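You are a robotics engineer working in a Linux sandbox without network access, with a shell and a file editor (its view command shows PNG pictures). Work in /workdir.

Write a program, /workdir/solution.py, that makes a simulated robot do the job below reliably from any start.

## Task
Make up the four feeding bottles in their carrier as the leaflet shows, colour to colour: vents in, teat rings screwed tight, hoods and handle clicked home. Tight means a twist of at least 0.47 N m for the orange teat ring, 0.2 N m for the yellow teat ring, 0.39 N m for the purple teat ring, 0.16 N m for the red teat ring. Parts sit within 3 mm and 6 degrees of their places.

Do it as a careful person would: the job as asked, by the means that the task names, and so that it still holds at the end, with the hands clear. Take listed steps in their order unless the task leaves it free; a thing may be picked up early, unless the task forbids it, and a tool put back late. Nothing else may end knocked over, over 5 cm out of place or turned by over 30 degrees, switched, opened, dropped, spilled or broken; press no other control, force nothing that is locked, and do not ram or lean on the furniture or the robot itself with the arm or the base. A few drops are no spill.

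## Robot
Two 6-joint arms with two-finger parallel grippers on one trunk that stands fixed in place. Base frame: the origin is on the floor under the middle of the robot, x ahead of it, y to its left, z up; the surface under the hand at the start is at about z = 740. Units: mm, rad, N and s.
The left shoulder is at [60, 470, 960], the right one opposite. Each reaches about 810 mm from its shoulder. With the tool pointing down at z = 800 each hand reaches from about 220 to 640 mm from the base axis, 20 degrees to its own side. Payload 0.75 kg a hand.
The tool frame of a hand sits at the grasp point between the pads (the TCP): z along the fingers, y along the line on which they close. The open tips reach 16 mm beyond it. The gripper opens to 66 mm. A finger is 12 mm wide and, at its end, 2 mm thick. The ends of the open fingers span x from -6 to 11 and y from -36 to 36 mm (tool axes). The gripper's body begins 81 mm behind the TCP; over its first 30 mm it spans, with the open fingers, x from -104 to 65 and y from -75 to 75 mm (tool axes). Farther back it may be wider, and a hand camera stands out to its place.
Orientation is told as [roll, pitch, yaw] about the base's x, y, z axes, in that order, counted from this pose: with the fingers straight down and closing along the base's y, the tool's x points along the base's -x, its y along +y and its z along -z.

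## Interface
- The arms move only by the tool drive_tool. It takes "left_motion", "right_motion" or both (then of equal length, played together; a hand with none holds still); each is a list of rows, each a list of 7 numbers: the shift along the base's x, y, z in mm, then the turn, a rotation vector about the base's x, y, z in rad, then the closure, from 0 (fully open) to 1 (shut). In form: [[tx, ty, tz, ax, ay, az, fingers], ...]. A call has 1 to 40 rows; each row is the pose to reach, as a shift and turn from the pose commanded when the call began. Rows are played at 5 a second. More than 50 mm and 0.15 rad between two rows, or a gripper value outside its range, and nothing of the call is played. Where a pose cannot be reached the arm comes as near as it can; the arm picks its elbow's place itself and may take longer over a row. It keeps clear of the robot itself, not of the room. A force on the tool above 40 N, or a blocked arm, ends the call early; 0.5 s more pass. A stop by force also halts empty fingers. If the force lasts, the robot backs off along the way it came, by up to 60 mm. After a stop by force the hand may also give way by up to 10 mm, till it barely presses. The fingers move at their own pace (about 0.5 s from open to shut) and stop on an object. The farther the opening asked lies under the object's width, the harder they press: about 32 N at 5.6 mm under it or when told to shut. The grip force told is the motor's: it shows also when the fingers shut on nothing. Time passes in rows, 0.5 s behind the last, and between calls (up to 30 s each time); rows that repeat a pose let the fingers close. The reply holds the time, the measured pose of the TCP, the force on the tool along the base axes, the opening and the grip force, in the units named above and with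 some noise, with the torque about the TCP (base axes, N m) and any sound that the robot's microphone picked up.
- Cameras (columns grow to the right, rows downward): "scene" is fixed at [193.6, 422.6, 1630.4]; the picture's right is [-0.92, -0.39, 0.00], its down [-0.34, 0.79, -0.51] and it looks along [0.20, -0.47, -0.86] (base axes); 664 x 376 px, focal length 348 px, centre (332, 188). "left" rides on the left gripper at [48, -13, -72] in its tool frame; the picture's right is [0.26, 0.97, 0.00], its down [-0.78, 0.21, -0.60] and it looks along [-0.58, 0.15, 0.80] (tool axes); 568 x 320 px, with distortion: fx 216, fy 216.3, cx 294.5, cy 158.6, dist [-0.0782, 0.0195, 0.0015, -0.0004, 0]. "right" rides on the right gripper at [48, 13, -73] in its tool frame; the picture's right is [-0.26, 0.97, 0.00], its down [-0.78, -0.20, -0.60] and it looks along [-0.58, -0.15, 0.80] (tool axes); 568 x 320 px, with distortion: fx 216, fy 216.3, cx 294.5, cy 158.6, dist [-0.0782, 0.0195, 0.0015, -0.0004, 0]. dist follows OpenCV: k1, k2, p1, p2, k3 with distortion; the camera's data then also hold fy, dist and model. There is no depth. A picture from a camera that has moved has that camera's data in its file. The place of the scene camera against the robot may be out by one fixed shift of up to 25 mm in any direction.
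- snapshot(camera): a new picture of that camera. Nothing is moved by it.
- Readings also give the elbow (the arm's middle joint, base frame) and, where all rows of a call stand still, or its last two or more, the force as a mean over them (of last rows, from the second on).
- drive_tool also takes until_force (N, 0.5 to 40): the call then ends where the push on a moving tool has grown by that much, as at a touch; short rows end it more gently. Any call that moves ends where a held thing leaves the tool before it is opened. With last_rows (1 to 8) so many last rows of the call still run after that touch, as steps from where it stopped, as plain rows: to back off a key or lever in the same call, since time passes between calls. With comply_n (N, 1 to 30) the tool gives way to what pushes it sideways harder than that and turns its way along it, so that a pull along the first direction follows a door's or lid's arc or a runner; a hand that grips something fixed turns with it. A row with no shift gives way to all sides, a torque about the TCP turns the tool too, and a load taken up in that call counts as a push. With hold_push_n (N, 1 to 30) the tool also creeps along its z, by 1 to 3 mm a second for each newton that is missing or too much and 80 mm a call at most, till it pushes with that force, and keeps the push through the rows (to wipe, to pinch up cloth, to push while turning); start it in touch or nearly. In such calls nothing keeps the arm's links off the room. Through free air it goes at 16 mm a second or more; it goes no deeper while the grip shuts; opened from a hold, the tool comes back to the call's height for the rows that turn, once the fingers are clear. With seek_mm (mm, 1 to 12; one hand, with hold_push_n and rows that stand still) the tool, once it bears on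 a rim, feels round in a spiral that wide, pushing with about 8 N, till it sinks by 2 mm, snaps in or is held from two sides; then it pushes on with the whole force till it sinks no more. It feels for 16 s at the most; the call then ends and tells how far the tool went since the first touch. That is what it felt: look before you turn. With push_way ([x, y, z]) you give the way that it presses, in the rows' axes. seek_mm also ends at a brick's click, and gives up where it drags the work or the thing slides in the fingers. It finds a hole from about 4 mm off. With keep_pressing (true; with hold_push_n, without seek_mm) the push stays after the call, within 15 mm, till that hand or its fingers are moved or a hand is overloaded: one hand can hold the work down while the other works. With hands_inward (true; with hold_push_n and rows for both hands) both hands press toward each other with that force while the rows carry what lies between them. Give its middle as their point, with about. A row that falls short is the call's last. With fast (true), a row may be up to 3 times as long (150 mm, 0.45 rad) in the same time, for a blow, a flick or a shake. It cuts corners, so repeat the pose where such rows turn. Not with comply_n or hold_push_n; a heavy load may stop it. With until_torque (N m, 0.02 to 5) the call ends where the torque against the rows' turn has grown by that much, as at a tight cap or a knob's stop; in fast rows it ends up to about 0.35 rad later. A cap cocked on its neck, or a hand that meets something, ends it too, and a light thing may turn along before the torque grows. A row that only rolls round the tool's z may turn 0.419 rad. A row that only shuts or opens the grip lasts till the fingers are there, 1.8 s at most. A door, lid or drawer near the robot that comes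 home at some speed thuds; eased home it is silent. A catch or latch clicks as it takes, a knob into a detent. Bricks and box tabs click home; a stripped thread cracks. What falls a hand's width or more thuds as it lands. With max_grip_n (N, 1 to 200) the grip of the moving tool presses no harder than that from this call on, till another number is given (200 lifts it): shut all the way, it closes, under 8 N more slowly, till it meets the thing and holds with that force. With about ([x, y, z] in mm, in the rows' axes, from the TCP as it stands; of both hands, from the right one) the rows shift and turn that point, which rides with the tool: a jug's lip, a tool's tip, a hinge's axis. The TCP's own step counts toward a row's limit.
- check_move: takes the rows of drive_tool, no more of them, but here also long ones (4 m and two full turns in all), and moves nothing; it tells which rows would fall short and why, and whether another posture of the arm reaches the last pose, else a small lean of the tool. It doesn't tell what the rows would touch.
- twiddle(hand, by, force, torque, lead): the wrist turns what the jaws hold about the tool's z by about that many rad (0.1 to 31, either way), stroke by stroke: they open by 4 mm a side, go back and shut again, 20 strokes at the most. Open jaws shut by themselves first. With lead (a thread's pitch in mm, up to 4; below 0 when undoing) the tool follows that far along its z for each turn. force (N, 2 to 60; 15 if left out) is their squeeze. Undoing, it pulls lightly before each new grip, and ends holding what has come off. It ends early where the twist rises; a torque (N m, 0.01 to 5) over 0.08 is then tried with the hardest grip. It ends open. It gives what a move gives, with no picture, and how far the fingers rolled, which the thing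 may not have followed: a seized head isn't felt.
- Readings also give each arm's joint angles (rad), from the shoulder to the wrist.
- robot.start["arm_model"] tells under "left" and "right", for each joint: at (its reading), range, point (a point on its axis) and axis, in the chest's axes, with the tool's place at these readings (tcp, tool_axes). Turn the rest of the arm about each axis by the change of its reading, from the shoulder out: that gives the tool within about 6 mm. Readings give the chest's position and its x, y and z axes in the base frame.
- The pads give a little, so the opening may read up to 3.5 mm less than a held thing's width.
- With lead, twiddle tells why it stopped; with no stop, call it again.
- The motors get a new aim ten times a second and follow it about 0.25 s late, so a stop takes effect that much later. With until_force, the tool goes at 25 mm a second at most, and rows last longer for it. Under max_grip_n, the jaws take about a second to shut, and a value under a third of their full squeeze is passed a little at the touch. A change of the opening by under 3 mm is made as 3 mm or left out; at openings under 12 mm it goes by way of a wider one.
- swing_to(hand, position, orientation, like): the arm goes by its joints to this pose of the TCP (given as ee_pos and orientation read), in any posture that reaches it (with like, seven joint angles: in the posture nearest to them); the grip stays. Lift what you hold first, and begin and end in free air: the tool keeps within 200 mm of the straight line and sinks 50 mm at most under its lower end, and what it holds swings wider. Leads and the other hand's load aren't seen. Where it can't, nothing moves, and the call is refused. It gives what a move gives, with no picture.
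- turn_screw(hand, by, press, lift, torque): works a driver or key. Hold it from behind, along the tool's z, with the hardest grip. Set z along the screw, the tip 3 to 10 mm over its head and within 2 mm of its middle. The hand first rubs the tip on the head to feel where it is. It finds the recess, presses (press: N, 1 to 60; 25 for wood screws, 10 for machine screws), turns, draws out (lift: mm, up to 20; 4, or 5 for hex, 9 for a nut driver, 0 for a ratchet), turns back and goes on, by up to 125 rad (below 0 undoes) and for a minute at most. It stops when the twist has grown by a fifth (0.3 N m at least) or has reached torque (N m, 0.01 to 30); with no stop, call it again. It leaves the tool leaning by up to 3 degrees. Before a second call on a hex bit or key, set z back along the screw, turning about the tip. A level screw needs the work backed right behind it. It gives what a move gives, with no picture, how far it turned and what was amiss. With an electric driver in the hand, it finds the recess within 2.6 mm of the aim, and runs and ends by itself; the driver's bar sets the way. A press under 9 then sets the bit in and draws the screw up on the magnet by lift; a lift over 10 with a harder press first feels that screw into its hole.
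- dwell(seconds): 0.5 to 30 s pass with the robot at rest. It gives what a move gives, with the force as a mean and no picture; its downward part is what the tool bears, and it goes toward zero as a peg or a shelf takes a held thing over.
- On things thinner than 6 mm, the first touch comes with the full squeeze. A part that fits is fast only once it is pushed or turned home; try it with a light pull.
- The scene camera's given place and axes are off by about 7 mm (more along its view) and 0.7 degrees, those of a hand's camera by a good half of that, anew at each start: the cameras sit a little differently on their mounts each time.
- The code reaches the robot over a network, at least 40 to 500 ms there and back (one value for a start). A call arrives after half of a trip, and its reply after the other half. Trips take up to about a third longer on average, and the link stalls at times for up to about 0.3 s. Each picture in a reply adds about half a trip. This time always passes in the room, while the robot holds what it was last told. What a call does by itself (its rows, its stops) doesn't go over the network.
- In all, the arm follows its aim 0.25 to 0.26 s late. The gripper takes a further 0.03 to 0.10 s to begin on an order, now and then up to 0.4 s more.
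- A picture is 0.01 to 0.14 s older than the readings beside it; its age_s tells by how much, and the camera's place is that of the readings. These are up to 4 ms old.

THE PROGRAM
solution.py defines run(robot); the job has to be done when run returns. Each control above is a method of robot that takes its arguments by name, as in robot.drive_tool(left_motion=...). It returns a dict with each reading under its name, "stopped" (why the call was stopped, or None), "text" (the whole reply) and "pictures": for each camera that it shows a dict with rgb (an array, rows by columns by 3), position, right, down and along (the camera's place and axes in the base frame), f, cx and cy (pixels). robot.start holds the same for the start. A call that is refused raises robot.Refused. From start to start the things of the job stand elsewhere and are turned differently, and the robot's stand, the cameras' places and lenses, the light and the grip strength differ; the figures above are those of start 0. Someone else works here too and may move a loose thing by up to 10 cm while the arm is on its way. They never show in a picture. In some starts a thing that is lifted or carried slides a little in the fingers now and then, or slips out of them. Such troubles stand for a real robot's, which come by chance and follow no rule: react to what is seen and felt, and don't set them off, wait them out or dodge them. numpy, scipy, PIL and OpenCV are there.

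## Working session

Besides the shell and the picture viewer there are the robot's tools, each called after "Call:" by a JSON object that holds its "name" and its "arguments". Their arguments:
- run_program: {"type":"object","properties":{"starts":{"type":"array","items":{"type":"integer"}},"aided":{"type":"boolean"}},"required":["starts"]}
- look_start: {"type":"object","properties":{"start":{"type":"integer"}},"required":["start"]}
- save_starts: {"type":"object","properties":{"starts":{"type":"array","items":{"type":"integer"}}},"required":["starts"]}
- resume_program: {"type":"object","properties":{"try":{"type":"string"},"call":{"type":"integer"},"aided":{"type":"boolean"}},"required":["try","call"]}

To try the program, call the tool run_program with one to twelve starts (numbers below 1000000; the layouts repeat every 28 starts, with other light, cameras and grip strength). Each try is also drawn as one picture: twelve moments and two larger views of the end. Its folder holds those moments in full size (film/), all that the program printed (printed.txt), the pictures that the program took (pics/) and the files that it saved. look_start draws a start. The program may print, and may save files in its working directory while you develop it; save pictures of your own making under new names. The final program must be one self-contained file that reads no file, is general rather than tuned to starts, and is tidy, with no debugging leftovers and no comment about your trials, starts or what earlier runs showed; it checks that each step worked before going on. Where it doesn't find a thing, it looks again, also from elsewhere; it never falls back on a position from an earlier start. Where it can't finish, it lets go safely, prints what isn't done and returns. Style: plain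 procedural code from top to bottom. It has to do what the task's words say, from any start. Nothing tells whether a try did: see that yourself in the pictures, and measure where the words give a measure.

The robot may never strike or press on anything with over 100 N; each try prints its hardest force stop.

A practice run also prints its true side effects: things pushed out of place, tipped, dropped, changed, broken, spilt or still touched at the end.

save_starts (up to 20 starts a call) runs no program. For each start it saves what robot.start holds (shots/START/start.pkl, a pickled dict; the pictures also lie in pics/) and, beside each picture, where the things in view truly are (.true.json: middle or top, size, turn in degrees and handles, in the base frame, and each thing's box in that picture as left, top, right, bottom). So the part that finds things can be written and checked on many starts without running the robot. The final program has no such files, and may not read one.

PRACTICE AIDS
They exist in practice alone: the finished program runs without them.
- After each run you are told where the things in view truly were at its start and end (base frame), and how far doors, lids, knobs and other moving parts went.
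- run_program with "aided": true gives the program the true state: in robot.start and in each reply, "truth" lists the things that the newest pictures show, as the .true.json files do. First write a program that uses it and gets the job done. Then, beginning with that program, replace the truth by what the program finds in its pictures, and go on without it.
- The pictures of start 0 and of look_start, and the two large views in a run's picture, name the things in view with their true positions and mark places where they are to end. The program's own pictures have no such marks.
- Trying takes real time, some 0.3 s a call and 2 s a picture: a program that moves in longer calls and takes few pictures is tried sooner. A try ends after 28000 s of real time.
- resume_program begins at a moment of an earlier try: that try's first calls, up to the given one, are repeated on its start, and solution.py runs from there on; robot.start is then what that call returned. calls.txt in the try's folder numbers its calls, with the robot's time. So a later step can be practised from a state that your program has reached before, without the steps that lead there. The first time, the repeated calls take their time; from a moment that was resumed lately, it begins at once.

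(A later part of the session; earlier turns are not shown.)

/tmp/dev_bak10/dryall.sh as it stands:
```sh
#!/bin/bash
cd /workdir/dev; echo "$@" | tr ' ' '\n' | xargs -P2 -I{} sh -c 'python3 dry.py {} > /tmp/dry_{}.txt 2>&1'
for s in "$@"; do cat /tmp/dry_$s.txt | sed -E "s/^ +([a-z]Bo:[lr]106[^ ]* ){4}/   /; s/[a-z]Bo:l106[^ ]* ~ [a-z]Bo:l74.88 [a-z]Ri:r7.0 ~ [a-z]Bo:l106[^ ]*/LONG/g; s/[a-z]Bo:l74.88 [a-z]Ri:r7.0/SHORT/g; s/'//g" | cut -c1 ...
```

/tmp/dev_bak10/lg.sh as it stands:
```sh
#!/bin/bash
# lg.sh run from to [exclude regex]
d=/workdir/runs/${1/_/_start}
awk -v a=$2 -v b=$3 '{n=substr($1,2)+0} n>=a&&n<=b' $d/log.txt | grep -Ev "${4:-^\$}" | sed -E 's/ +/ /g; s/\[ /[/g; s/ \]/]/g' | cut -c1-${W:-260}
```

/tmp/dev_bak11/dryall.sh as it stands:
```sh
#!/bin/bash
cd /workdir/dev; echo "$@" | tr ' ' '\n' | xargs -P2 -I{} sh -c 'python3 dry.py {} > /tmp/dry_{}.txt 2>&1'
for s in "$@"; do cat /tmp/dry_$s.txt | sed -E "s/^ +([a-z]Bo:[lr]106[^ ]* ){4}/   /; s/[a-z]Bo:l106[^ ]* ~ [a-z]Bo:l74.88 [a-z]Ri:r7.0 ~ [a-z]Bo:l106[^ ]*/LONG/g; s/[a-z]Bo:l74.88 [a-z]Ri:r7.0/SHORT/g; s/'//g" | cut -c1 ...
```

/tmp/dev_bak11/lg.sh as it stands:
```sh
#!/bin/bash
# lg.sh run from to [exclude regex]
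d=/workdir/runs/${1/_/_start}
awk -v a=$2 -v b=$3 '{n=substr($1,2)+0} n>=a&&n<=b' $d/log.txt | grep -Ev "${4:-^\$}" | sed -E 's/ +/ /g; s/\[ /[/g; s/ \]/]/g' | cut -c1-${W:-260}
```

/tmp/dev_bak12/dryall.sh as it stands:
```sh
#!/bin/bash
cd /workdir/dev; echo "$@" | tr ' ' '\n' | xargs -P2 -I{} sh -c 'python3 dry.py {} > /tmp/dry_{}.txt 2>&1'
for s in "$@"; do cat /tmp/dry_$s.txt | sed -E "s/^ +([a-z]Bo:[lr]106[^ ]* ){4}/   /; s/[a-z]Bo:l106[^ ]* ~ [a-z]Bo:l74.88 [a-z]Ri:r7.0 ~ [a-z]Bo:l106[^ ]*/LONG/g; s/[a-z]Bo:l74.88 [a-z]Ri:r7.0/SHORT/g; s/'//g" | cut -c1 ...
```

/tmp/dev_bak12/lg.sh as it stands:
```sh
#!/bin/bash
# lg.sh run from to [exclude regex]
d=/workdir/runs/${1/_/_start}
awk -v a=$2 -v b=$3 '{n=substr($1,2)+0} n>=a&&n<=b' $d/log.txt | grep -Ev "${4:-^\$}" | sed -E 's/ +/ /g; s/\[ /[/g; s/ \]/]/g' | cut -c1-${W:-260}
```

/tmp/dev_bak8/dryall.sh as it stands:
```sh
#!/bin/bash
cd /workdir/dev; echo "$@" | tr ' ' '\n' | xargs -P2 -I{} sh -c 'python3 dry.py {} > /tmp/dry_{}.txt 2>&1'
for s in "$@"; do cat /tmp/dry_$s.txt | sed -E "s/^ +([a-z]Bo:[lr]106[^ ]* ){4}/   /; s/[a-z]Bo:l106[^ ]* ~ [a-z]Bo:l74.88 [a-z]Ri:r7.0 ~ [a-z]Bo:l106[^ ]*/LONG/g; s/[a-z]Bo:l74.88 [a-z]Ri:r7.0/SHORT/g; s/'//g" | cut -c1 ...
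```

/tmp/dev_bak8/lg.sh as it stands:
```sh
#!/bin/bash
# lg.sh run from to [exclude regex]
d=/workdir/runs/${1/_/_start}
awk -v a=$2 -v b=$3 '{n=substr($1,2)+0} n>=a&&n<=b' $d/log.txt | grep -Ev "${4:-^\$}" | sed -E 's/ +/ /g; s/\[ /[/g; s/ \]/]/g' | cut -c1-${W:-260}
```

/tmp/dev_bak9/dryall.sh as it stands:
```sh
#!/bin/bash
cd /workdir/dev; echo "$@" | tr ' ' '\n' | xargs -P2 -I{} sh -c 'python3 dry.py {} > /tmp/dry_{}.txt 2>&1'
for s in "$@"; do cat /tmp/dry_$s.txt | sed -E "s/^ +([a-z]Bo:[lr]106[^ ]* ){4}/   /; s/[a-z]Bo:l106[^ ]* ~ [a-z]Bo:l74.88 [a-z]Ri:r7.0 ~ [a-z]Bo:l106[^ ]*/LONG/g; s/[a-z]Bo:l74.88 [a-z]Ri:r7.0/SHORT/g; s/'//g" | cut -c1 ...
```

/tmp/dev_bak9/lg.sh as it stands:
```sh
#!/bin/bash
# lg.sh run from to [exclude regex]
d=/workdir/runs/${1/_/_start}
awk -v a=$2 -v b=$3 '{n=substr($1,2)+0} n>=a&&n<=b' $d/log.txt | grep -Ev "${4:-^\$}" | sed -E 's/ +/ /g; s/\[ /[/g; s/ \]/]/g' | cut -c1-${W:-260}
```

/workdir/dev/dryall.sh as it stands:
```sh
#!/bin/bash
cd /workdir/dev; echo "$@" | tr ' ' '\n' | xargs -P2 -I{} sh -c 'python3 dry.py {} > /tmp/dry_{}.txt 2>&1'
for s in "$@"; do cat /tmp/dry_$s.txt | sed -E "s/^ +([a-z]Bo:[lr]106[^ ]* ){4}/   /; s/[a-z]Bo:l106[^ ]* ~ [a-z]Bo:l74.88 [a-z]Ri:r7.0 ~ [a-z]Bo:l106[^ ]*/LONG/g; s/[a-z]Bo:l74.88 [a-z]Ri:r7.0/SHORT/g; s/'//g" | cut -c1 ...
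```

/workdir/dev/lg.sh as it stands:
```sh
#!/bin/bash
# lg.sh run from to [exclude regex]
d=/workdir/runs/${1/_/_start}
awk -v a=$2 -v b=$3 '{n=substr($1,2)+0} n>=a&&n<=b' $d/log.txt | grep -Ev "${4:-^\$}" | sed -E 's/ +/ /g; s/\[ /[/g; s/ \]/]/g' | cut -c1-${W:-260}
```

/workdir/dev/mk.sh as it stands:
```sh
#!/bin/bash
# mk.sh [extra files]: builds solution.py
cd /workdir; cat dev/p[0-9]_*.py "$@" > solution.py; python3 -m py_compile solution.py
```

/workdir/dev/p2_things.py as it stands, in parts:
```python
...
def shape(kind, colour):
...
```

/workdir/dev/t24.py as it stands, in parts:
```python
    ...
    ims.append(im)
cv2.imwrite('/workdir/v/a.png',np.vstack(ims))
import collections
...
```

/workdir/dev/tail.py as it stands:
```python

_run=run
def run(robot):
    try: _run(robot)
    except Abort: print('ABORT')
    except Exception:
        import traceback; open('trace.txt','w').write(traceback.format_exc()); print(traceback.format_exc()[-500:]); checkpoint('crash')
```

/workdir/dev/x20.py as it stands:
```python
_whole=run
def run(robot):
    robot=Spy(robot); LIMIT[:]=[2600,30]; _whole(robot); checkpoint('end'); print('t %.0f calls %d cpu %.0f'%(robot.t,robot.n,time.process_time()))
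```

```bash
cd /workdir/dev; W=220 ./dryall.sh 21 25 3 8 12 17 2>&1 | tail -30
```

```text
== 21 OK {pick: 25, call: 389, t: 1030, look: 199, swing: 10} cpu 83
   Ve:l73/20 Ve:l73/0 Ve:l73/90 Ve:l28/80f ~ Ve:l73/70 LONG oBo:l106/0 ~ SHORT HO SHORT SHORT rHo:r14/40f yHo:r14/20f pHo:r14/20f oHo:r14/0 Ha:r187/50f
== 25 OK {pick: 24, call: 373, t: 986, look: 194, swing: 8} cpu 88
   Ve:l73/40 Ve:l73/80<7> Ve:l73/70<8> Ve:l73/40<15> LONG rBo:l106/30 ~ SHORT HO SHORT SHORT oHo:r14/30f yHo:r14/20f pHo:r14/20f rHo:r14/0 Ha:r187/50f
== 3 OK {pick: 24, call: 373, t: 977, look: 191, swing: 10} cpu 78
   Ve:l73/30 Ve:l73/20 Ve:l73/80 Ve:l73/90 LONG yBo:l106/10 ~ SHORT HO SHORT SHORT pHo:r14/40f rHo:r14/20f oHo:r14/10 yHo:r14/10f Ha:r187/70
== 8 OK {pick: 25, call: 391, t: 1051, look: 199, swing: 14} cpu 104
   Ve:l73/30 Ve:l73/100 Ve:l73/80 Ve:l73/80 LONG SHORT LONG SHORT oHo:r14/40 pHo:r14/40f yHo:r14/30f rHo:r14/10 Ha:r187/50f
== 12 OK {pick: 24, call: 374, t: 999, look: 191, swing: 12} cpu 66
   Ve:l73/60 Ve:r73/40 Ve:l73/90 Ve:l73/80 LONG pBo:l106/40 ~ SHORT HO SHORT SHORT yHo:r14/40f rHo:r14/20 oHo:r14/20 pHo:r14/0 Ha:r187/50f
== 17 OK {pick: 27, call: 422, t: 1102, look: 213, swing: 8} cpu 90
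   Ve:l73/60 Ve:l73/40f Ve:l73/30 Ve:l73/80 pBo:r106/50 ~ SHORT ~ pBo:r106/50f LONG SHORT SHORT rHo:r14/0 ~ rHo:l14/30 pHo:r14/50 yHo:r14/50 oHo:r14/30 Ha:r187/70f Ha:l158/55f
```

```bash
cd /workdir/dev; ./mk.sh dev/dbg.py dev/x20.py dev/tail.py; grep -c "" ../solution.py; cat ev.sh
```

```text
2538
#!/bin/bash
# ev.sh run : events of each start
for d in /workdir/runs/$1_start*; do echo "== $(basename $d) $(grep -c ' pick [lr]' $d/log.txt) picks; taken $(grep -o 'taken [0-9.-]* [a-z]' $d/log.txt | sed 's/taken //; s/ //' | tr '\n' ' ') $(grep -o 'hardest press[^:]*: [0-9]*' $d/log.txt | tail -1 | sed 's/.*: /arm /')"
grep -E 'FAILED|ASTRAY| lose |renew_grip|left the tool|passed its|leant|blocked|thud|crack|REFUSED|out of reach| press ' $d/log.txt | grep -v 'viewpoint FAILED' | grep -v 'hardest press of base, trunk or arm so far: [0-9.]* N$' | sed -E 's/ +/ /g; s/^\[([0-9]+) [0-9]+\]/\1/; s/FAILED/!/; s/hardest press[^N]*N//; s/; the commanded.*//; s/drive stopped in row//; s/\[[^]]*\]//g; s/ arr| fn//g' | cut -c1-70 | tr '\n' ';' | cut -c1-${W:-700}; echo; done
```

Call:
{"name": "run_program", "arguments": {"starts": [200,201,202,203,204,205,206,207,208,209,210,211], "aided": true}}

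```text
start 200: the program ran to its end; ended at 1381 s after 1022 calls; force stops 0; side effects: none; picture: runs/044_start200/film.png
truly, at the start (base frame, mm): bottle carrier middle [506.0, -37.0, 758.0], turned -1.0 degrees; orange banded bottle middle [581.0, 225.0, 800.0], turned -91.0 degrees; vent tube middle [443.0, 377.0, 756.0], turned -74.0 degrees; yellow banded bottle middle [583.0, 357.0, 800.0], turned -91.0 degrees; purple banded bottle middle [581.0, 159.0, 800.0], turned -91.0 degrees; vent tube middle [441.0, 234.0, 756.0], turned -77.0 degrees; red banded bottle middle [582.0, 291.0, 800.0], turned -91.0 degrees; vent tube middle [476.0, 160.0, 781.0], turned 89.0 degrees; orange teat ring middle [461.0, -274.0, 772.0], turned 96.0 degrees; orange hood middle [558.0, -396.0, 768.0], turned 96.0 degrees; yellow teat ring middle [474.0, -405.0, 772.0], turned 96.0 degrees; yellow hood middle [551.0, -331.0, 768.0], turned 96.0 degrees; purple teat ring middle [454.0, -208.0, 772.0], turned 96.0 degrees; purple hood middle [544.0, -265.0, 768.0], turned 96.0 degrees; red teat ring middle [467.0, -339.0, 772.0], turned 96.0 degrees; red hood middle [537.0, -199.0, 768.0], turned 96.0 degrees
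truly, at the end (base frame, mm): bottle carrier middle [507.0, -40.0, 758.0], turned 0.0 degrees; orange banded bottle middle [463.0, 6.0, 802.0], turned -126.0 degrees; vent tube middle [553.0, 7.0, 825.0], turned 100.0 degrees; yellow banded bottle middle [553.0, 7.0, 802.0], turned -57.0 degrees; vent tube middle [462.0, 7.0, 825.0], turned 48.0 degrees; purple banded bottle middle [462.0, -84.0, 802.0], turned -57.0 degrees; vent tube middle [463.0, -83.0, 825.0], turned 134.0 degrees; red banded bottle middle [553.0, -84.0, 802.0], turned -43.0 degrees; vent tube middle [552.0, -84.0, 825.0], turned -173.0 degrees; orange teat ring middle [463.0, 6.0, 874.0], turned 97.0 degrees; orange hood middle [463.0, 6.0, 884.0], turned 112.0 degrees; yellow teat ring middle [553.0, 7.0, 874.0], turned 52.0 degrees; yellow hood middle [553.0, 7.0, 883.0], turned 66.0 degrees; purple teat ring middle [462.0, -84.0, 874.0], turned 144.0 degrees; purple hood middle [462.0, -84.0, 883.0], turned 165.0 degrees; red teat ring middle [553.0, -84.0, 874.0], turned 58.0 degrees
t 1381 calls 1022 cpu 122

start 201: the program ran to its end; ended at 1306 s after 933 calls; force stops 0; side effects: none; picture: runs/044_start201/film.png
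truly, at the start (base frame, mm): bottle carrier middle [528.0, 63.0, 758.0], turned -89.0 degrees; orange banded bottle middle [527.0, 308.0, 800.0], turned -92.0 degrees; vent tube middle [382.0, 414.0, 757.0], turned -86.0 degrees; yellow banded bottle middle [538.0, 452.0, 800.0], turned -77.0 degrees; vent tube middle [425.0, 377.0, 781.0], turned 88.0 degrees; purple banded bottle middle [525.0, 242.0, 800.0], turned -92.0 degrees; vent tube middle [422.0, 311.0, 781.0], turned 88.0 degrees; red banded bottle middle [530.0, 374.0, 800.0], turned -92.0 degrees; vent tube middle [420.0, 246.0, 781.0], turned 88.0 degrees; orange teat ring middle [440.0, -200.0, 772.0], turned 79.0 degrees; orange hood middle [498.0, -346.0, 768.0], turned 79.0 degrees; yellow teat ring middle [415.0, -330.0, 772.0], turned 79.0 degrees; yellow hood middle [510.0, -281.0, 768.0], turned 79.0 degrees; purple teat ring middle [452.0, -135.0, 772.0], turned 79.0 degrees; purple hood middle [522.0, -216.0, 768.0], turned 79.0 degrees; red teat ring middle [427.0, -265.0, 772.0], turned 79.0 degrees
truly, at the end (base frame, mm): bottle carrier middle [531.0, 66.0, 758.0], turned -88.0 degrees; orange banded bottle middle [575.0, 112.0, 802.0], turned -132.0 degrees; vent tube middle [485.0, 109.0, 825.0], turned 65.0 degrees; yellow banded bottle middle [578.0, 23.0, 802.0], turned 157.0 degrees; vent tube middle [489.0, 19.0, 825.0], turned 5.0 degrees; purple banded bottle middle [486.0, 109.0, 802.0], turned -97.0 degrees; vent tube middle [576.0, 113.0, 825.0], turned 163.0 degrees; red banded bottle middle [488.0, 20.0, 802.0], turned -131.0 degrees; vent tube middle [578.0, 23.0, 825.0], turned -161.0 degrees; orange teat ring middle [575.0, 112.0, 874.0], turned 32.0 degrees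; orange hood middle [575.0, 112.0, 884.0], turned 119.0 degrees; yellow teat ring middle [578.0, 23.0, 874.0], turned 74.0 degrees; yellow hood middle [578.0, 23.0, 883.0], turned -148.0 degrees; purple teat ring middle [486.0, 109.0, 874.0], turned 102.0 degrees; purple hood middle [486.0, 109.0, 884.0], turned 178.0 degrees; red teat ring middle [488.0, 20.0, 874.0], turned 97.0 degrees
t 1306 calls 933 cpu 154

start 202: the program ran to its end; ended at 1151 s after 840 calls; force stops 0; side effects: none; picture: runs/044_start202/film.png
truly, at the start (base frame, mm): bottle carrier middle [472.0, 4.0, 758.0], turned -81.0 degrees; orange banded bottle middle [527.0, 253.0, 800.0], turned -94.0 degrees; vent tube middle [393.0, 397.0, 756.0], turned -72.0 degrees; yellow banded bottle middle [536.0, 385.0, 800.0], turned -94.0 degrees; vent tube middle [383.0, 322.0, 757.0], turned -68.0 degrees; purple banded bottle middle [522.0, 187.0, 800.0], turned -94.0 degrees; vent tube middle [465.0, 325.0, 755.0], turned -33.0 degrees; red banded bottle middle [532.0, 319.0, 800.0], turned -94.0 degrees; vent tube middle [417.0, 195.0, 781.0], turned 86.0 degrees; orange teat ring middle [444.0, -232.0, 772.0], turned 73.0 degrees; orange hood middle [485.0, -383.0, 768.0], turned 73.0 degrees; yellow teat ring middle [405.0, -358.0, 772.0], turned 73.0 degrees; yellow hood middle [505.0, -320.0, 768.0], turned 73.0 degrees; purple teat ring middle [464.0, -169.0, 772.0], turned 73.0 degrees; purple hood middle [525.0, -257.0, 768.0], turned 73.0 degrees; red teat ring middle [425.0, -295.0, 772.0], turned 73.0 degrees
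truly, at the end (base frame, mm): bottle carrier middle [472.0, 3.0, 758.0], turned -80.0 degrees; orange banded bottle middle [508.0, 56.0, 802.0], turned -117.0 degrees; vent tube middle [507.0, 57.0, 825.0], turned 3.0 degrees; yellow banded bottle middle [525.0, -35.0, 802.0], turned 17.0 degrees; vent tube middle [435.0, -48.0, 825.0], turned -165.0 degrees; purple banded bottle middle [419.0, 40.0, 802.0], turned -114.0 degrees; vent tube middle [419.0, 41.0, 825.0], turned -12.0 degrees; red banded bottle middle [436.0, -48.0, 802.0], turned -13.0 degrees; vent tube middle [525.0, -35.0, 825.0], turned 9.0 degrees; orange teat ring middle [508.0, 56.0, 874.0], turned 22.0 degrees; orange hood middle [508.0, 56.0, 883.0], turned 128.0 degrees; yellow teat ring middle [525.0, -35.0, 874.0], turned 40.0 degrees; yellow hood middle [525.0, -35.0, 883.0], turned 66.0 degrees; purple teat ring middle [419.0, 40.0, 874.0], turned 32.0 degrees; purple hood middle [419.0, 40.0, 883.0], turned -159.0 degrees; red teat ring middle [436.0, -48.0, 874.0], turned 169.0 degrees
t 1151 calls 840 cpu 124

start 203: the program ran to its end; ended at 1479 s after 853 calls; force stops 0; side effects: none; picture: runs/044_start203/film.png
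truly, at the start (base frame, mm): bottle carrier middle [467.0, 45.0, 758.0], turned -88.0 degrees; orange banded bottle middle [493.0, 275.0, 800.0], turned -89.0 degrees; vent tube middle [419.0, 416.0, 755.0], turned 48.0 degrees; yellow banded bottle middle [492.0, 407.0, 800.0], turned -89.0 degrees; vent tube middle [315.0, 373.0, 753.0], turned 90.0 degrees; purple banded bottle middle [494.0, 209.0, 800.0], turned -89.0 degrees; vent tube middle [388.0, 274.0, 781.0], turned 91.0 degrees; red banded bottle middle [492.0, 341.0, 800.0], turned -89.0 degrees; vent tube middle [389.0, 208.0, 781.0], turned 91.0 degrees; orange teat ring middle [407.0, -210.0, 772.0], turned 70.0 degrees; orange hood middle [442.0, -363.0, 768.0], turned 70.0 degrees; yellow teat ring middle [362.0, -334.0, 772.0], turned 70.0 degrees; yellow hood middle [464.0, -300.0, 768.0], turned 70.0 degrees; purple teat ring middle [429.0, -148.0, 772.0], turned 70.0 degrees; purple hood middle [486.0, -238.0, 768.0], turned 70.0 degrees; red teat ring middle [385.0, -272.0, 772.0], turned 70.0 degrees
truly, at the end (base frame, mm): bottle carrier middle [466.0, 46.0, 758.0], turned -88.0 degrees; orange banded bottle middle [510.0, 94.0, 802.0], turned -115.0 degrees; vent tube middle [514.0, 3.0, 825.0], turned 85.0 degrees; yellow banded bottle middle [514.0, 4.0, 802.0], turned -42.0 degrees; vent tube middle [419.0, 90.0, 825.0], turned 23.0 degrees; purple banded bottle middle [419.0, 90.0, 802.0], turned -98.0 degrees; vent tube middle [510.0, 94.0, 825.0], turned 66.0 degrees; red banded bottle middle [424.0, 0.0, 802.0], turned -122.0 degrees; vent tube middle [424.0, -1.0, 825.0], turned 62.0 degrees; orange teat ring middle [510.0, 94.0, 874.0], turned -5.0 degrees; orange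 hood middle [510.0, 94.0, 883.0], turned 113.0 degrees; yellow teat ring middle [514.0, 4.0, 874.0], turned 94.0 degrees; yellow hood middle [514.0, 4.0, 883.0], turned 163.0 degrees; purple teat ring middle [419.0, 90.0, 874.0], turned 81.0 degrees; purple hood middle [419.0, 90.0, 884.0], turned -151.0 degrees; red teat ring middle [424.0, 0.0, 874.0], turned 44.0 degrees
t 1479 calls 853 cpu 133

start 204: the program ran to its end; ended at 1275 s after 847 calls; force stops 0; side effects: none; picture: runs/044_start204/film.png
truly, at the start (base frame, mm): bottle carrier middle [436.0, 48.0, 758.0], turned -96.0 degrees; orange banded bottle middle [474.0, 308.0, 800.0], turned -79.0 degrees; vent tube middle [397.0, 368.0, 755.0], turned 45.0 degrees; yellow banded bottle middle [450.0, 438.0, 800.0], turned -79.0 degrees; vent tube middle [317.0, 330.0, 757.0], turned -53.0 degrees; purple banded bottle middle [486.0, 243.0, 800.0], turned -79.0 degrees; vent tube middle [392.0, 303.0, 755.0], turned -8.0 degrees; red banded bottle middle [462.0, 373.0, 800.0], turned -79.0 degrees; vent tube middle [383.0, 224.0, 781.0], turned 101.0 degrees; orange teat ring middle [379.0, -203.0, 772.0], turned 83.0 degrees; orange hood middle [446.0, -344.0, 768.0], turned 83.0 degrees; yellow teat ring middle [362.0, -334.0, 772.0], turned 83.0 degrees; yellow hood middle [454.0, -279.0, 768.0], turned 83.0 degrees; purple teat ring middle [387.0, -137.0, 772.0], turned 83.0 degrees; purple hood middle [462.0, -213.0, 768.0], turned 83.0 degrees; red teat ring middle [370.0, -268.0, 772.0], turned 83.0 degrees
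truly, at the end (base frame, mm): bottle carrier middle [438.0, 48.0, 758.0], turned -96.0 degrees; orange banded bottle middle [490.0, 89.0, 802.0], turned -99.0 degrees; vent tube middle [388.0, 10.0, 825.0], turned 44.0 degrees; yellow banded bottle middle [478.0, -1.0, 802.0], turned -39.0 degrees; vent tube middle [400.0, 99.0, 825.0], turned 31.0 degrees; purple banded bottle middle [399.0, 99.0, 802.0], turned -105.0 degrees; vent tube middle [490.0, 89.0, 825.0], turned 13.0 degrees; red banded bottle middle [389.0, 9.0, 802.0], turned -119.0 degrees; vent tube middle [477.0, 0.0, 825.0], turned 175.0 degrees; orange teat ring middle [490.0, 89.0, 874.0], turned 66.0 degrees; orange hood middle [490.0, 89.0, 884.0], turned 113.0 degrees; yellow teat ring middle [478.0, -1.0, 874.0], turned 74.0 degrees; yellow hood middle [478.0, -1.0, 883.0], turned 157.0 degrees; purple teat ring middle [399.0, 99.0, 874.0], turned 57.0 degrees; purple hood middle [399.0, 99.0, 884.0], turned -160.0 degrees; red teat ring middle [389.0, 9.0, 874.0], turned 51.0 degrees
t 1275 calls 847 cpu 142

start 205: the program ran to its end; ended at 1230 s after 883 calls; force stops 0; side effects: none; picture: runs/044_start205/film.png
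truly, at the start (base frame, mm): bottle carrier middle [499.0, -39.0, 758.0], turned 17.0 degrees; orange banded bottle middle [468.0, 210.0, 800.0], turned -95.0 degrees; vent tube middle [407.0, 363.0, 755.0], turned 57.0 degrees; yellow banded bottle middle [501.0, 351.0, 800.0], turned -138.0 degrees; vent tube middle [367.0, 306.0, 755.0], turned 58.0 degrees; purple banded bottle middle [462.0, 145.0, 800.0], turned -95.0 degrees; vent tube middle [347.0, 222.0, 755.0], turned -126.0 degrees; red banded bottle middle [473.0, 276.0, 800.0], turned -95.0 degrees; vent tube middle [357.0, 153.0, 781.0], turned 85.0 degrees; orange teat ring middle [381.0, -290.0, 772.0], turned 82.0 degrees; orange hood middle [445.0, -432.0, 768.0], turned 82.0 degrees; yellow teat ring middle [362.0, -420.0, 772.0], turned 82.0 degrees; yellow hood middle [454.0, -367.0, 768.0], turned 82.0 degrees; purple teat ring middle [390.0, -224.0, 772.0], turned 82.0 degrees; purple hood middle [464.0, -302.0, 768.0], turned 82.0 degrees; red teat ring middle [371.0, -355.0, 772.0], turned 82.0 degrees
truly, at the end (base frame, mm): bottle carrier middle [499.0, -41.0, 758.0], turned 16.0 degrees; orange banded bottle middle [444.0, -9.0, 802.0], turned -137.0 degrees; vent tube middle [557.0, -70.0, 825.0], turned 39.0 degrees; yellow banded bottle middle [530.0, 16.0, 802.0], turned -139.0 degrees; vent tube middle [445.0, -8.0, 825.0], turned 19.0 degrees; purple banded bottle middle [470.0, -97.0, 802.0], turned -55.0 degrees; vent tube middle [470.0, -97.0, 825.0], turned 2.0 degrees; red banded bottle middle [557.0, -71.0, 802.0], turned -142.0 degrees; vent tube middle [531.0, 16.0, 825.0], turned 69.0 degrees; orange teat ring middle [444.0, -9.0, 874.0], turned 43.0 degrees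; orange hood middle [444.0, -9.0, 884.0], turned 81.0 degrees; yellow teat ring middle [530.0, 16.0, 874.0], turned 60.0 degrees; yellow hood middle [530.0, 16.0, 883.0], turned 76.0 degrees; purple teat ring middle [470.0, -97.0, 874.0], turned 64.0 degrees; purple hood middle [470.0, -97.0, 883.0], turned 132.0 degrees; red teat ring middle [557.0, -71.0, 874.0], turned 15.0 degrees
t 1230 calls 883 cpu 136

start 206: the program ran to its end; ended at 1428 s after 1014 calls; force stops 0; side effects: none; picture: runs/044_start206/film.png
truly, at the start (base frame, mm): bottle carrier middle [443.0, 131.0, 758.0], turned -177.0 degrees; orange banded bottle middle [496.0, 361.0, 800.0], turned -88.0 degrees; vent tube middle [349.0, 482.0, 756.0], turned -106.0 degrees; yellow banded bottle middle [504.0, 502.0, 800.0], turned -3.0 degrees; vent tube middle [396.0, 389.0, 755.0], turned -59.0 degrees; purple banded bottle middle [499.0, 295.0, 800.0], turned -88.0 degrees; vent tube middle [423.0, 495.0, 755.0], turned -30.0 degrees; red banded bottle middle [493.0, 426.0, 800.0], turned -88.0 degrees; vent tube middle [394.0, 290.0, 781.0], turned 92.0 degrees; orange teat ring middle [407.0, -111.0, 772.0], turned 73.0 degrees; orange hood middle [448.0, -262.0, 768.0], turned 73.0 degrees; yellow teat ring middle [368.0, -237.0, 772.0], turned 73.0 degrees; yellow hood middle [468.0, -199.0, 768.0], turned 73.0 degrees; purple teat ring middle [426.0, -48.0, 772.0], turned 73.0 degrees; purple hood middle [487.0, -136.0, 768.0], turned 73.0 degrees; red teat ring middle [387.0, -174.0, 772.0], turned 73.0 degrees
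truly, at the end (base frame, mm): bottle carrier middle [443.0, 135.0, 758.0], turned -178.0 degrees; orange banded bottle middle [492.0, 92.0, 802.0], turned -145.0 degrees; vent tube middle [487.0, 184.0, 825.0], turned -15.0 degrees; yellow banded bottle middle [402.0, 89.0, 802.0], turned -58.0 degrees; vent tube middle [402.0, 88.0, 825.0], turned 47.0 degrees; purple banded bottle middle [486.0, 183.0, 802.0], turned -109.0 degrees; vent tube middle [397.0, 179.0, 825.0], turned 57.0 degrees; red banded bottle middle [398.0, 179.0, 802.0], turned -127.0 degrees; vent tube middle [492.0, 92.0, 825.0], turned 59.0 degrees; orange teat ring middle [492.0, 92.0, 874.0], turned 6.0 degrees; orange hood middle [492.0, 92.0, 884.0], turned 90.0 degrees; yellow teat ring middle [402.0, 89.0, 874.0], turned 30.0 degrees; yellow hood middle [402.0, 89.0, 883.0], turned 172.0 degrees; purple teat ring middle [486.0, 183.0, 874.0], turned 14.0 degrees; purple hood middle [486.0, 183.0, 884.0], turned 155.0 degrees; red teat ring middle [398.0, 179.0, 874.0], turned 53.0 degrees
t 1428 calls 1014 cpu 164

start 207: the program ran to its end; ended at 1398 s after 839 calls; force stops 0; side effects: none; picture: runs/044_start207/film.png
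truly, at the start (base frame, mm): bottle carrier middle [445.0, -52.0, 758.0], turned 91.0 degrees; orange banded bottle middle [491.0, 199.0, 800.0], turned -95.0 degrees; vent tube middle [311.0, 197.0, 753.0], turned 88.0 degrees; yellow banded bottle middle [502.0, 331.0, 800.0], turned -95.0 degrees; vent tube middle [392.0, 273.0, 781.0], turned 85.0 degrees; purple banded bottle middle [486.0, 134.0, 800.0], turned -95.0 degrees; vent tube middle [387.0, 208.0, 781.0], turned 85.0 degrees; red banded bottle middle [497.0, 265.0, 800.0], turned -95.0 degrees; vent tube middle [382.0, 142.0, 781.0], turned 85.0 degrees; orange teat ring middle [357.0, -299.0, 772.0], turned 94.0 degrees; orange hood middle [450.0, -425.0, 768.0], turned 94.0 degrees; yellow teat ring middle [367.0, -431.0, 772.0], turned 94.0 degrees; yellow hood middle [446.0, -359.0, 768.0], turned 94.0 degrees; purple teat ring middle [352.0, -234.0, 772.0], turned 94.0 degrees; purple hood middle [441.0, -293.0, 768.0], turned 94.0 degrees; red teat ring middle [362.0, -365.0, 772.0], turned 94.0 degrees
truly, at the end (base frame, mm): bottle carrier middle [447.0, -54.0, 758.0], turned 91.0 degrees; orange banded bottle middle [403.0, -101.0, 802.0], turned -100.0 degrees; vent tube middle [404.0, -8.0, 825.0], turned 28.0 degrees; yellow banded bottle middle [403.0, -8.0, 802.0], turned -137.0 degrees; vent tube middle [493.0, -99.0, 825.0], turned -103.0 degrees; purple banded bottle middle [493.0, -98.0, 802.0], turned -77.0 degrees; vent tube middle [402.0, -101.0, 825.0], turned 175.0 degrees; red banded bottle middle [490.0, -8.0, 802.0], turned -116.0 degrees; vent tube middle [490.0, -8.0, 825.0], turned 114.0 degrees; orange teat ring middle [403.0, -101.0, 874.0], turned 53.0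 degrees; orange hood middle [403.0, -101.0, 884.0], turned 133.0 degrees; yellow teat ring middle [403.0, -8.0, 874.0], turned 91.0 degrees; yellow hood middle [403.0, -8.0, 883.0], turned 84.0 degrees; purple teat ring middle [493.0, -98.0, 874.0], turned 135.0 degrees; purple hood middle [493.0, -98.0, 883.0], turned 175.0 degrees; red teat ring middle [490.0, -8.0, 874.0], turned 46.0 degrees
t 1397 calls 839 cpu 121

start 208: the program ran to its end; ended at 1276 s after 885 calls; force stops 0; side effects: none; picture: runs/044_start208/film.png
truly, at the start (base frame, mm): bottle carrier middle [492.0, -46.0, 758.0], turned 1.0 degrees; orange banded bottle middle [495.0, 220.0, 800.0], turned -77.0 degrees; vent tube middle [371.0, 341.0, 755.0], turned 87.0 degrees; yellow banded bottle middle [464.0, 349.0, 800.0], turned -77.0 degrees; vent tube middle [322.0, 301.0, 757.0], turned -90.0 degrees; purple banded bottle middle [510.0, 156.0, 800.0], turned -77.0 degrees; vent tube middle [393.0, 196.0, 781.0], turned 103.0 degrees; red banded bottle middle [480.0, 285.0, 800.0], turned -77.0 degrees; vent tube middle [408.0, 132.0, 781.0], turned 103.0 degrees; orange teat ring middle [390.0, -277.0, 772.0], turned 95.0 degrees; orange hood middle [485.0, -401.0, 768.0], turned 95.0 degrees; yellow teat ring middle [401.0, -408.0, 772.0], turned 95.0 degrees; yellow hood middle [479.0, -335.0, 768.0], turned 95.0 degrees; purple teat ring middle [384.0, -211.0, 772.0], turned 95.0 degrees; purple hood middle [473.0, -269.0, 768.0], turned 95.0 degrees; red teat ring middle [395.0, -342.0, 772.0], turned 95.0 degrees
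truly, at the end (base frame, mm): bottle carrier middle [490.0, -47.0, 758.0], turned 1.0 degrees; orange banded bottle middle [446.0, -3.0, 802.0], turned -109.0 degrees; vent tube middle [446.0, -3.0, 825.0], turned -28.0 degrees; yellow banded bottle middle [535.0, -2.0, 802.0], turned -35.0 degrees; vent tube middle [535.0, -2.0, 825.0], turned -7.0 degrees; purple banded bottle middle [447.0, -92.0, 802.0], turned -34.0 degrees; vent tube middle [536.0, -93.0, 825.0], turned 144.0 degrees; red banded bottle middle [536.0, -92.0, 802.0], turned -41.0 degrees; vent tube middle [448.0, -93.0, 825.0], turned 145.0 degrees; orange teat ring middle [446.0, -3.0, 874.0], turned 135.0 degrees; orange hood middle [446.0, -3.0, 884.0], turned 43.0 degrees; yellow teat ring middle [535.0, -2.0, 874.0], turned 41.0 degrees; yellow hood middle [535.0, -2.0, 883.0], turned 77.0 degrees; purple teat ring middle [447.0, -92.0, 874.0], turned 73.0 degrees; purple hood middle [447.0, -92.0, 884.0], turned 124.0 degrees; red teat ring middle [536.0, -92.0, 874.0], turned 42.0 degrees
t 1276 calls 885 cpu 126

start 209: the program ran to its end; ended at 1265 s after 890 calls; force stops 0; side effects: none; picture: runs/044_start209/film.png
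truly, at the start (base frame, mm): bottle carrier middle [480.0, -20.0, 758.0], turned -3.0 degrees; orange banded bottle middle [580.0, 202.0, 800.0], turned -90.0 degrees; vent tube middle [515.0, 273.0, 755.0], turned -39.0 degrees; yellow banded bottle middle [580.0, 334.0, 800.0], turned -90.0 degrees; vent tube middle [427.0, 356.0, 757.0], turned -75.0 degrees; purple banded bottle middle [580.0, 136.0, 800.0], turned -90.0 degrees; vent tube middle [438.0, 215.0, 756.0], turned -63.0 degrees; red banded bottle middle [580.0, 268.0, 800.0], turned -90.0 degrees; vent tube middle [475.0, 136.0, 781.0], turned 90.0 degrees; orange teat ring middle [434.0, -254.0, 772.0], turned 85.0 degrees; orange hood middle [506.0, -393.0, 768.0], turned 85.0 degrees; yellow teat ring middle [423.0, -385.0, 772.0], turned 85.0 degrees; yellow hood middle [512.0, -327.0, 768.0], turned 85.0 degrees; purple teat ring middle [440.0, -188.0, 772.0], turned 85.0 degrees; purple hood middle [518.0, -261.0, 768.0], turned 85.0 degrees; red teat ring middle [429.0, -320.0, 772.0], turned 85.0 degrees
truly, at the end (base frame, mm): bottle carrier middle [480.0, -20.0, 758.0], turned -3.0 degrees; orange banded bottle middle [437.0, 28.0, 802.0], turned -128.0 degrees; vent tube middle [438.0, 29.0, 825.0], turned 11.0 degrees; yellow banded bottle middle [529.0, 23.0, 802.0], turned -126.0 degrees; vent tube middle [529.0, 24.0, 825.0], turned 33.0 degrees; purple banded bottle middle [433.0, -61.0, 802.0], turned -24.0 degrees; vent tube middle [433.0, -61.0, 825.0], turned 156.0 degrees; red banded bottle middle [524.0, -67.0, 802.0], turned -163.0 degrees; vent tube middle [523.0, -66.0, 825.0], turned 74.0 degrees; orange teat ring middle [437.0, 28.0, 874.0], turned 44.0 degrees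; orange hood middle [437.0, 28.0, 884.0], turned 35.0 degrees; yellow teat ring middle [529.0, 23.0, 874.0], turned 21.0 degrees; yellow hood middle [529.0, 23.0, 883.0], turned 61.0 degrees; purple teat ring middle [433.0, -61.0, 874.0], turned 139.0 degrees; purple hood middle [433.0, -61.0, 883.0], turned 96.0 degrees; red teat ring middle [524.0, -67.0, 874.0], turned 22.0 degrees
t 1265 calls 890 cpu 117

start 210: the program ran to its end; ended at 1331 s after 923 calls; force stops 0; side effects: none; picture: runs/044_start210/film.png
truly, at the start (base frame, mm): bottle carrier middle [480.0, 118.0, 758.0], turned -178.0 degrees; orange banded bottle middle [451.0, 340.0, 800.0], turned -88.0 degrees; vent tube middle [342.0, 469.0, 781.0], turned 92.0 degrees; yellow banded bottle middle [447.0, 472.0, 800.0], turned -88.0 degrees; vent tube middle [325.0, 398.0, 755.0], turned 10.0 degrees; purple banded bottle middle [453.0, 274.0, 800.0], turned -88.0 degrees; vent tube middle [373.0, 326.0, 755.0], turned 156.0 degrees; red banded bottle middle [449.0, 406.0, 800.0], turned -88.0 degrees; vent tube middle [349.0, 271.0, 781.0], turned 92.0 degrees; orange teat ring middle [320.0, -115.0, 772.0], turned 89.0 degrees; orange hood middle [402.0, -248.0, 768.0], turned 89.0 degrees; yellow teat ring middle [318.0, -247.0, 772.0], turned 89.0 degrees; yellow hood middle [403.0, -182.0, 768.0], turned 89.0 degrees; purple teat ring middle [320.0, -49.0, 772.0], turned 89.0 degrees; purple hood middle [404.0, -116.0, 768.0], turned 89.0 degrees; red teat ring middle [319.0, -181.0, 772.0], turned 89.0 degrees
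truly, at the end (base frame, mm): bottle carrier middle [482.0, 117.0, 758.0], turned -179.0 degrees; orange banded bottle middle [528.0, 73.0, 802.0], turned -130.0 degrees; vent tube middle [525.0, 163.0, 825.0], turned 94.0 degrees; yellow banded bottle middle [439.0, 71.0, 802.0], turned -141.0 degrees; vent tube middle [439.0, 72.0, 825.0], turned 15.0 degrees; purple banded bottle middle [526.0, 162.0, 802.0], turned -72.0 degrees; vent tube middle [439.0, 161.0, 825.0], turned 58.0 degrees; red banded bottle middle [438.0, 160.0, 802.0], turned -98.0 degrees; orange teat ring middle [528.0, 73.0, 874.0], turned 37.0 degrees; orange hood middle [528.0, 73.0, 884.0], turned 134.0 degrees; yellow teat ring middle [439.0, 71.0, 874.0], turned 53.0 degrees; yellow hood middle [439.0, 71.0, 883.0], turned 173.0 degrees; purple teat ring middle [526.0, 162.0, 874.0], turned 58.0 degrees; purple hood middle [526.0, 162.0, 884.0], turned 110.0 degrees; red teat ring middle [438.0, 160.0, 874.0], turned 30.0 degrees; red hood middle [438.0, 160.0, 883.0], turned 99.0 degrees
t 1331 calls 923 cpu 175

start 211: the program ran to its end; ended at 1242 s after 877 calls; force stops 0; side effects: none; picture: runs/044_start211/film.png
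truly, at the start (base frame, mm): bottle carrier middle [369.0, 29.0, 758.0], turned -4.0 degrees; orange banded bottle middle [492.0, 259.0, 800.0], turned -89.0 degrees; vent tube middle [365.0, 381.0, 755.0], turned -8.0 degrees; yellow banded bottle middle [489.0, 391.0, 800.0], turned -89.0 degrees; vent tube middle [351.0, 280.0, 756.0], turned -75.0 degrees; purple banded bottle middle [493.0, 193.0, 800.0], turned -89.0 degrees; vent tube middle [427.0, 236.0, 755.0], turned 170.0 degrees; red banded bottle middle [490.0, 325.0, 800.0], turned -89.0 degrees; vent tube middle [388.0, 191.0, 781.0], turned 91.0 degrees; orange teat ring middle [375.0, -204.0, 772.0], turned 89.0 degrees; orange hood middle [457.0, -338.0, 768.0], turned 89.0 degrees; yellow teat ring middle [373.0, -336.0, 772.0], turned 89.0 degrees; yellow hood middle [458.0, -272.0, 768.0], turned 89.0 degrees; purple teat ring middle [376.0, -138.0, 772.0], turned 89.0 degrees; purple hood middle [459.0, -206.0, 768.0], turned 89.0 degrees; red teat ring middle [374.0, -270.0, 772.0], turned 89.0 degrees
truly, at the end (base frame, mm): bottle carrier middle [357.0, 42.0, 758.0], turned -13.0 degrees; orange banded bottle middle [324.0, 97.0, 802.0], turned -139.0 degrees; vent tube middle [325.0, 98.0, 825.0], turned -23.0 degrees; yellow banded bottle middle [411.0, 75.0, 802.0], turned -140.0 degrees; vent tube middle [412.0, 76.0, 825.0], turned 53.0 degrees; purple banded bottle middle [304.0, 10.0, 802.0], turned -148.0 degrees; vent tube middle [304.0, 12.0, 825.0], turned 38.0 degrees; red banded bottle middle [390.0, -10.0, 802.0], turned -105.0 degrees; vent tube middle [390.0, -11.0, 825.0], turned 139.0 degrees; orange teat ring middle [324.0, 97.0, 874.0], turned 36.0 degrees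; orange hood middle [324.0, 97.0, 884.0], turned 180.0 degrees; yellow teat ring middle [411.0, 75.0, 874.0], turned 43.0 degrees; yellow hood middle [411.0, 75.0, 883.0], turned 58.0 degrees; purple teat ring middle [304.0, 10.0, 874.0], turned 88.0 degrees; purple hood middle [304.0, 10.0, 884.0], turned 151.0 degrees; red teat ring middle [390.0, -10.0, 874.0], turned 121.0 degrees
t 1242 calls 877 cpu 126
```

```bash
cd /workdir/dev; W=600 ./ev.sh 044; ls ../runs/044_start200/film | tail -4; cat > ends.py <<'E'
# ends.py batch : the last right/left pictures that show the carrier, and the film's end view
import sys,glob,cv2,numpy as np
ims=[]
for d in sorted(glob.glob(f'/workdir/runs/{sys.argv[1]}_start*')):
    f=cv2.imread(d+'/film.png'); im=f[619:981,:640].copy(); cv2.putText(im,d.split('start')[1],(4,20),0,.7,(255,255,255),2); ims.append(im)
ims+=[ims[0]*0]*(-len(ims)%3)
cv2.imwrite('/workdir/v/a.png',np.vstack([np.hstack(ims[k:k+3]) for k in range(0,len(ims),3)]))
E
python3 -c "
import cv2,glob
print([cv2.imread(f).shape for f in sorted(glob.glob('/workdir/runs/044_start200/film/*'))[-3:]])"
```

```text
== 044_start200 29 picks; taken 0.25r 0.53p 0.02y 0.33y 0.61o  
558 pick !;584 hold_out !;584 screw_ring !;674 ASTRAY yellow bottle  ;674 ASTRAY yellow bottle  ;674 ASTRAY yellow bottle  ;674 ASTRAY yellow bottle  ;676 ASTRAY yellow bottle  ;

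== 044_start201 28 picks; taken 0.32y 0.61o 0.56r 0.53p  

== 044_start202 24 picks; taken 0.33y 0.26r 0.65o 0.54p  

== 044_start203 25 picks; taken 0.31y 0.26r 0.67o 0.54p  

== 044_start204 25 picks; taken 0.32y 0.66o 0.27r 0.55p  

== 044_start205 25 picks; taken 0.25r 0.55p 0.33y 0.63o  
537 pick !;658 renew_grip orange bottle orange ring ;

== 044_start206 30 picks; taken 0.66o 0.05p 0.55p 0.31y 0.29r  
369 renew_grip orange bottle orange ring ;381 renew_grip orange bottle orange ring ;401 renew_grip orange bottle orange ring ;771 pick !;

== 044_start207 23 picks; taken 0.55p 0.61o 0.25r 0.02y 0.32y  
438 renew_grip orange bottle orange ring ;449 renew_grip orange bottle orange ring ;

== 044_start208 24 picks; taken 0.27r 0.55p 0.30y 0.56o  
666 renew_grip orange bottle orange ring ;

== 044_start209 27 picks; taken 0.26r 0.55p 0.30y 0.63o  
27 pick !;800 pick !;

== 044_start210 26 picks; taken 0.56o 0.52p 0.31y 0.26r  

== 044_start211 24 picks; taken 0.27r 0.03y 0.30y 0.54p 0.57o  
566 !! REFUSED swing_to it found no way there; nothing moved;600 ASTRAY orange bottle  ;601 start_thread !;601 ASTRAY orange bottle  ;

08_803s.png
09_987s.png
10_1158s.png
11_1381s.png
[(400, 640, 3), (400, 640, 3), (400, 640, 3)]
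```

```bash
cd /workdir/dev; cat > ends.py <<'E'
# ends.py batch : zoom on the carrier in the last film frame (found by saturated colours)
import sys,glob,cv2,numpy as np
ims=[]
for d in sorted(glob.glob(f'/workdir/runs/{sys.argv[1]}_start*')):
    f=cv2.imread(sorted(glob.glob(d+'/film/*.png'))[-1]); big=cv2.imread(d+'/film.png')[619:981,:640]
    m=(big[...,0]>200)&(big[...,1]<70)&(big[...,2]>200)
    ys,xs=np.nonzero(m); 
    if len(xs): cx,cy=int(np.median(xs)),int(np.median(ys))+f.shape[0]-362
    else: cx,cy=320,200
    r=int(np.clip(np.percentile(np.abs(ys-np.median(ys)),95)*1.7,40,110)) if len(xs) else 150
    g=cv2.copyMakeBorder(f,r,r,r,r,0)[cy-15:cy+2*r-15,cx:cx+2*r]; im=cv2.resize(g,(320,320),interpolation=cv2.INTER_CUBIC)
    im=(255*(im/255.)**.75).astype(np.uint8)
    cv2.putText(im,d.split('start')[1],(4,20),0,.7,(255,255,255),2); ims.append(im)
ims+=[ims[0]*0]*(-len(ims)%4)
cv2.imwrite('/workdir/v/a.png',np.vstack([np.hstack(ims[k:k+4]) for k in range(0,len(ims),4)]))
E
python3 ends.py 044
```

```text
(no output)
```

View /workdir/v/a.png

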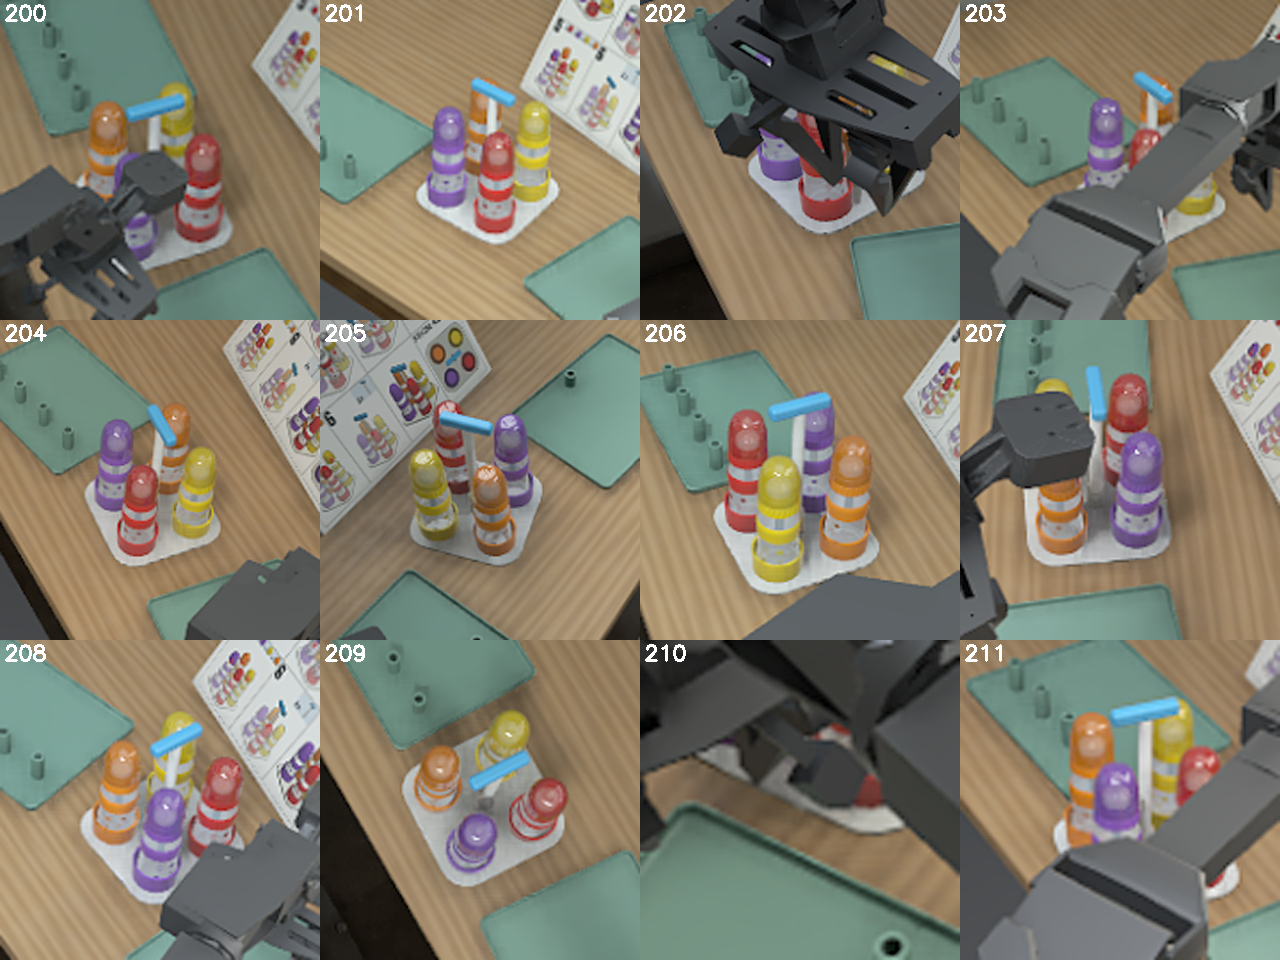

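```bash
cd /workdir/dev; n=$(grep -n 'taken 0.56 red' ../runs/044_start201/log.txt | cut -d: -f1); sed -n "$((n-16)),$((n+1))p" ../runs/044_start201/log.txt | sed -E 's/ +/ /g' | cut -c1-150; echo; W=170 ./lg.sh 044_200 545 600 'settle|lower'
```

```text
[543 770] twist 0.12 q5 -0.94 left -0.02 [ -0.5 -0.7 123.9] 47.0
[544 774] turn [ -0.7 -0.8 105.5] -> [ -0.7 -0.1 104.6] q5 0.92 True
[544 774] twist 0.11 q5 0.92 left -0.04 [ -0.9 -0.4 122.9] 47.0
[545 778] turn [ -0.7 -0.1 104.6] -> [ -0.1 -0.5 103.3] q5 2.79 True
[545 778] twist 0.08 q5 2.79 left -0.06 [ -0.6 -0.3 121.7] 46.9
[545 778] release_ring red bottle red ring [464.4 -57.4 770. ] [ 0. 0.2 18.4]
[548 780] look r 0.2s ok3 rB*6(1,-1,1|1)
[549 780] look l 0.2s ok4 rB*6(1,-1,2|1)
[549 780] run_down red bottle red ring
[551 784] look r 0.2s ok8 rB*6(0,-2,2|0)
[554 788] shut r 48.0 7.6
[555 795] !! drive stopped in row 29 (right hand): the torque grew by the amount asked; the commanded pose is now the measured one
[555 795] turn [ -0.7 -2.3 100.7] -> [ 1.8 1.4 98.2] q5 0.88 False
[555 795] tighten red bottle red ring [ 0. 0. 16.]
[557 797] twist 0.57 q5 0.99 left -0.47 [ 2.1 1.3 114.1] 47.0
[558 798] twist 0.78 q5 1.01 left -0.63 [ 1.7 1.6 114.5] 47.0
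[558 798] taken 0.56 red ring
[558 798] release_ring red bottle red ring [465. -59.5 766.6] [ 0. 0. 16.]

[546 748] look l 0.2s ok8 pR4(-1,-2,0|0)
[550 752] look l 0.2s ok6 V0
[553 756] shut l 48.5 32.8
[555 758] look l 0.2s ok6 yB*6(0,0,0|1) V0
[555 758] grip h7 tilt 0 flip 0
[555 758] pick right yellow ring 0 8
[557 762] look r 0.3s ok3 yR!0(-2,-75,1|0) yB*0(-1,0,-1|1)
[558 764] pick FAILED
[558 764] search fn [483.1 -401.9 744.1]
[558 764] put_down left
[559 764] look l 0.2s ok6 yR!0(-2,-75,1|0) yB*6(0,0,0|1) V0
[559 764] place left None [585.7 258.5 744.]
[561 768] look l 0.2s ok1 yR!0(-2,-75,1|0) yB*9(0,1,1|0) V1
[569 776] look l 0.1s ok2 yR!0(-1,-75,1|0)
[569 776] put_down right
[571 778] look r 0.3s ok6 
[571 778] grip h7 tilt 0 flip 0
[571 778] pick right yellow ring 0 11
[573 781] look r 0.2s ok8 
[577 785] look r 0.2s ok7 
[582 791] shut r 47.3 32.8
[584 792] look r 0.2s ok5 yR*9(1,0,0|0)
[584 792] hold_out FAILED
[584 792] screw_ring FAILED
[584 792] put_down left
[584 792] put_down right
[585 792] look r 0.2s ok5 yR*9(1,0,0|1)
[585 792] place right None [475.1 -340.3 744.]
[587 795] look r 0.2s ok4 yR*9(1,1,1|-1)
[595 804] look r 0.2s ok8 
[595 804] seat_bottle yellow bottle
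[595 804] grip h106 tilt 40 flip 0
[595 804] pick left yellow bottle 9 50
[597 809] !! swing
[599 812] look l 0.1s ok4 
```

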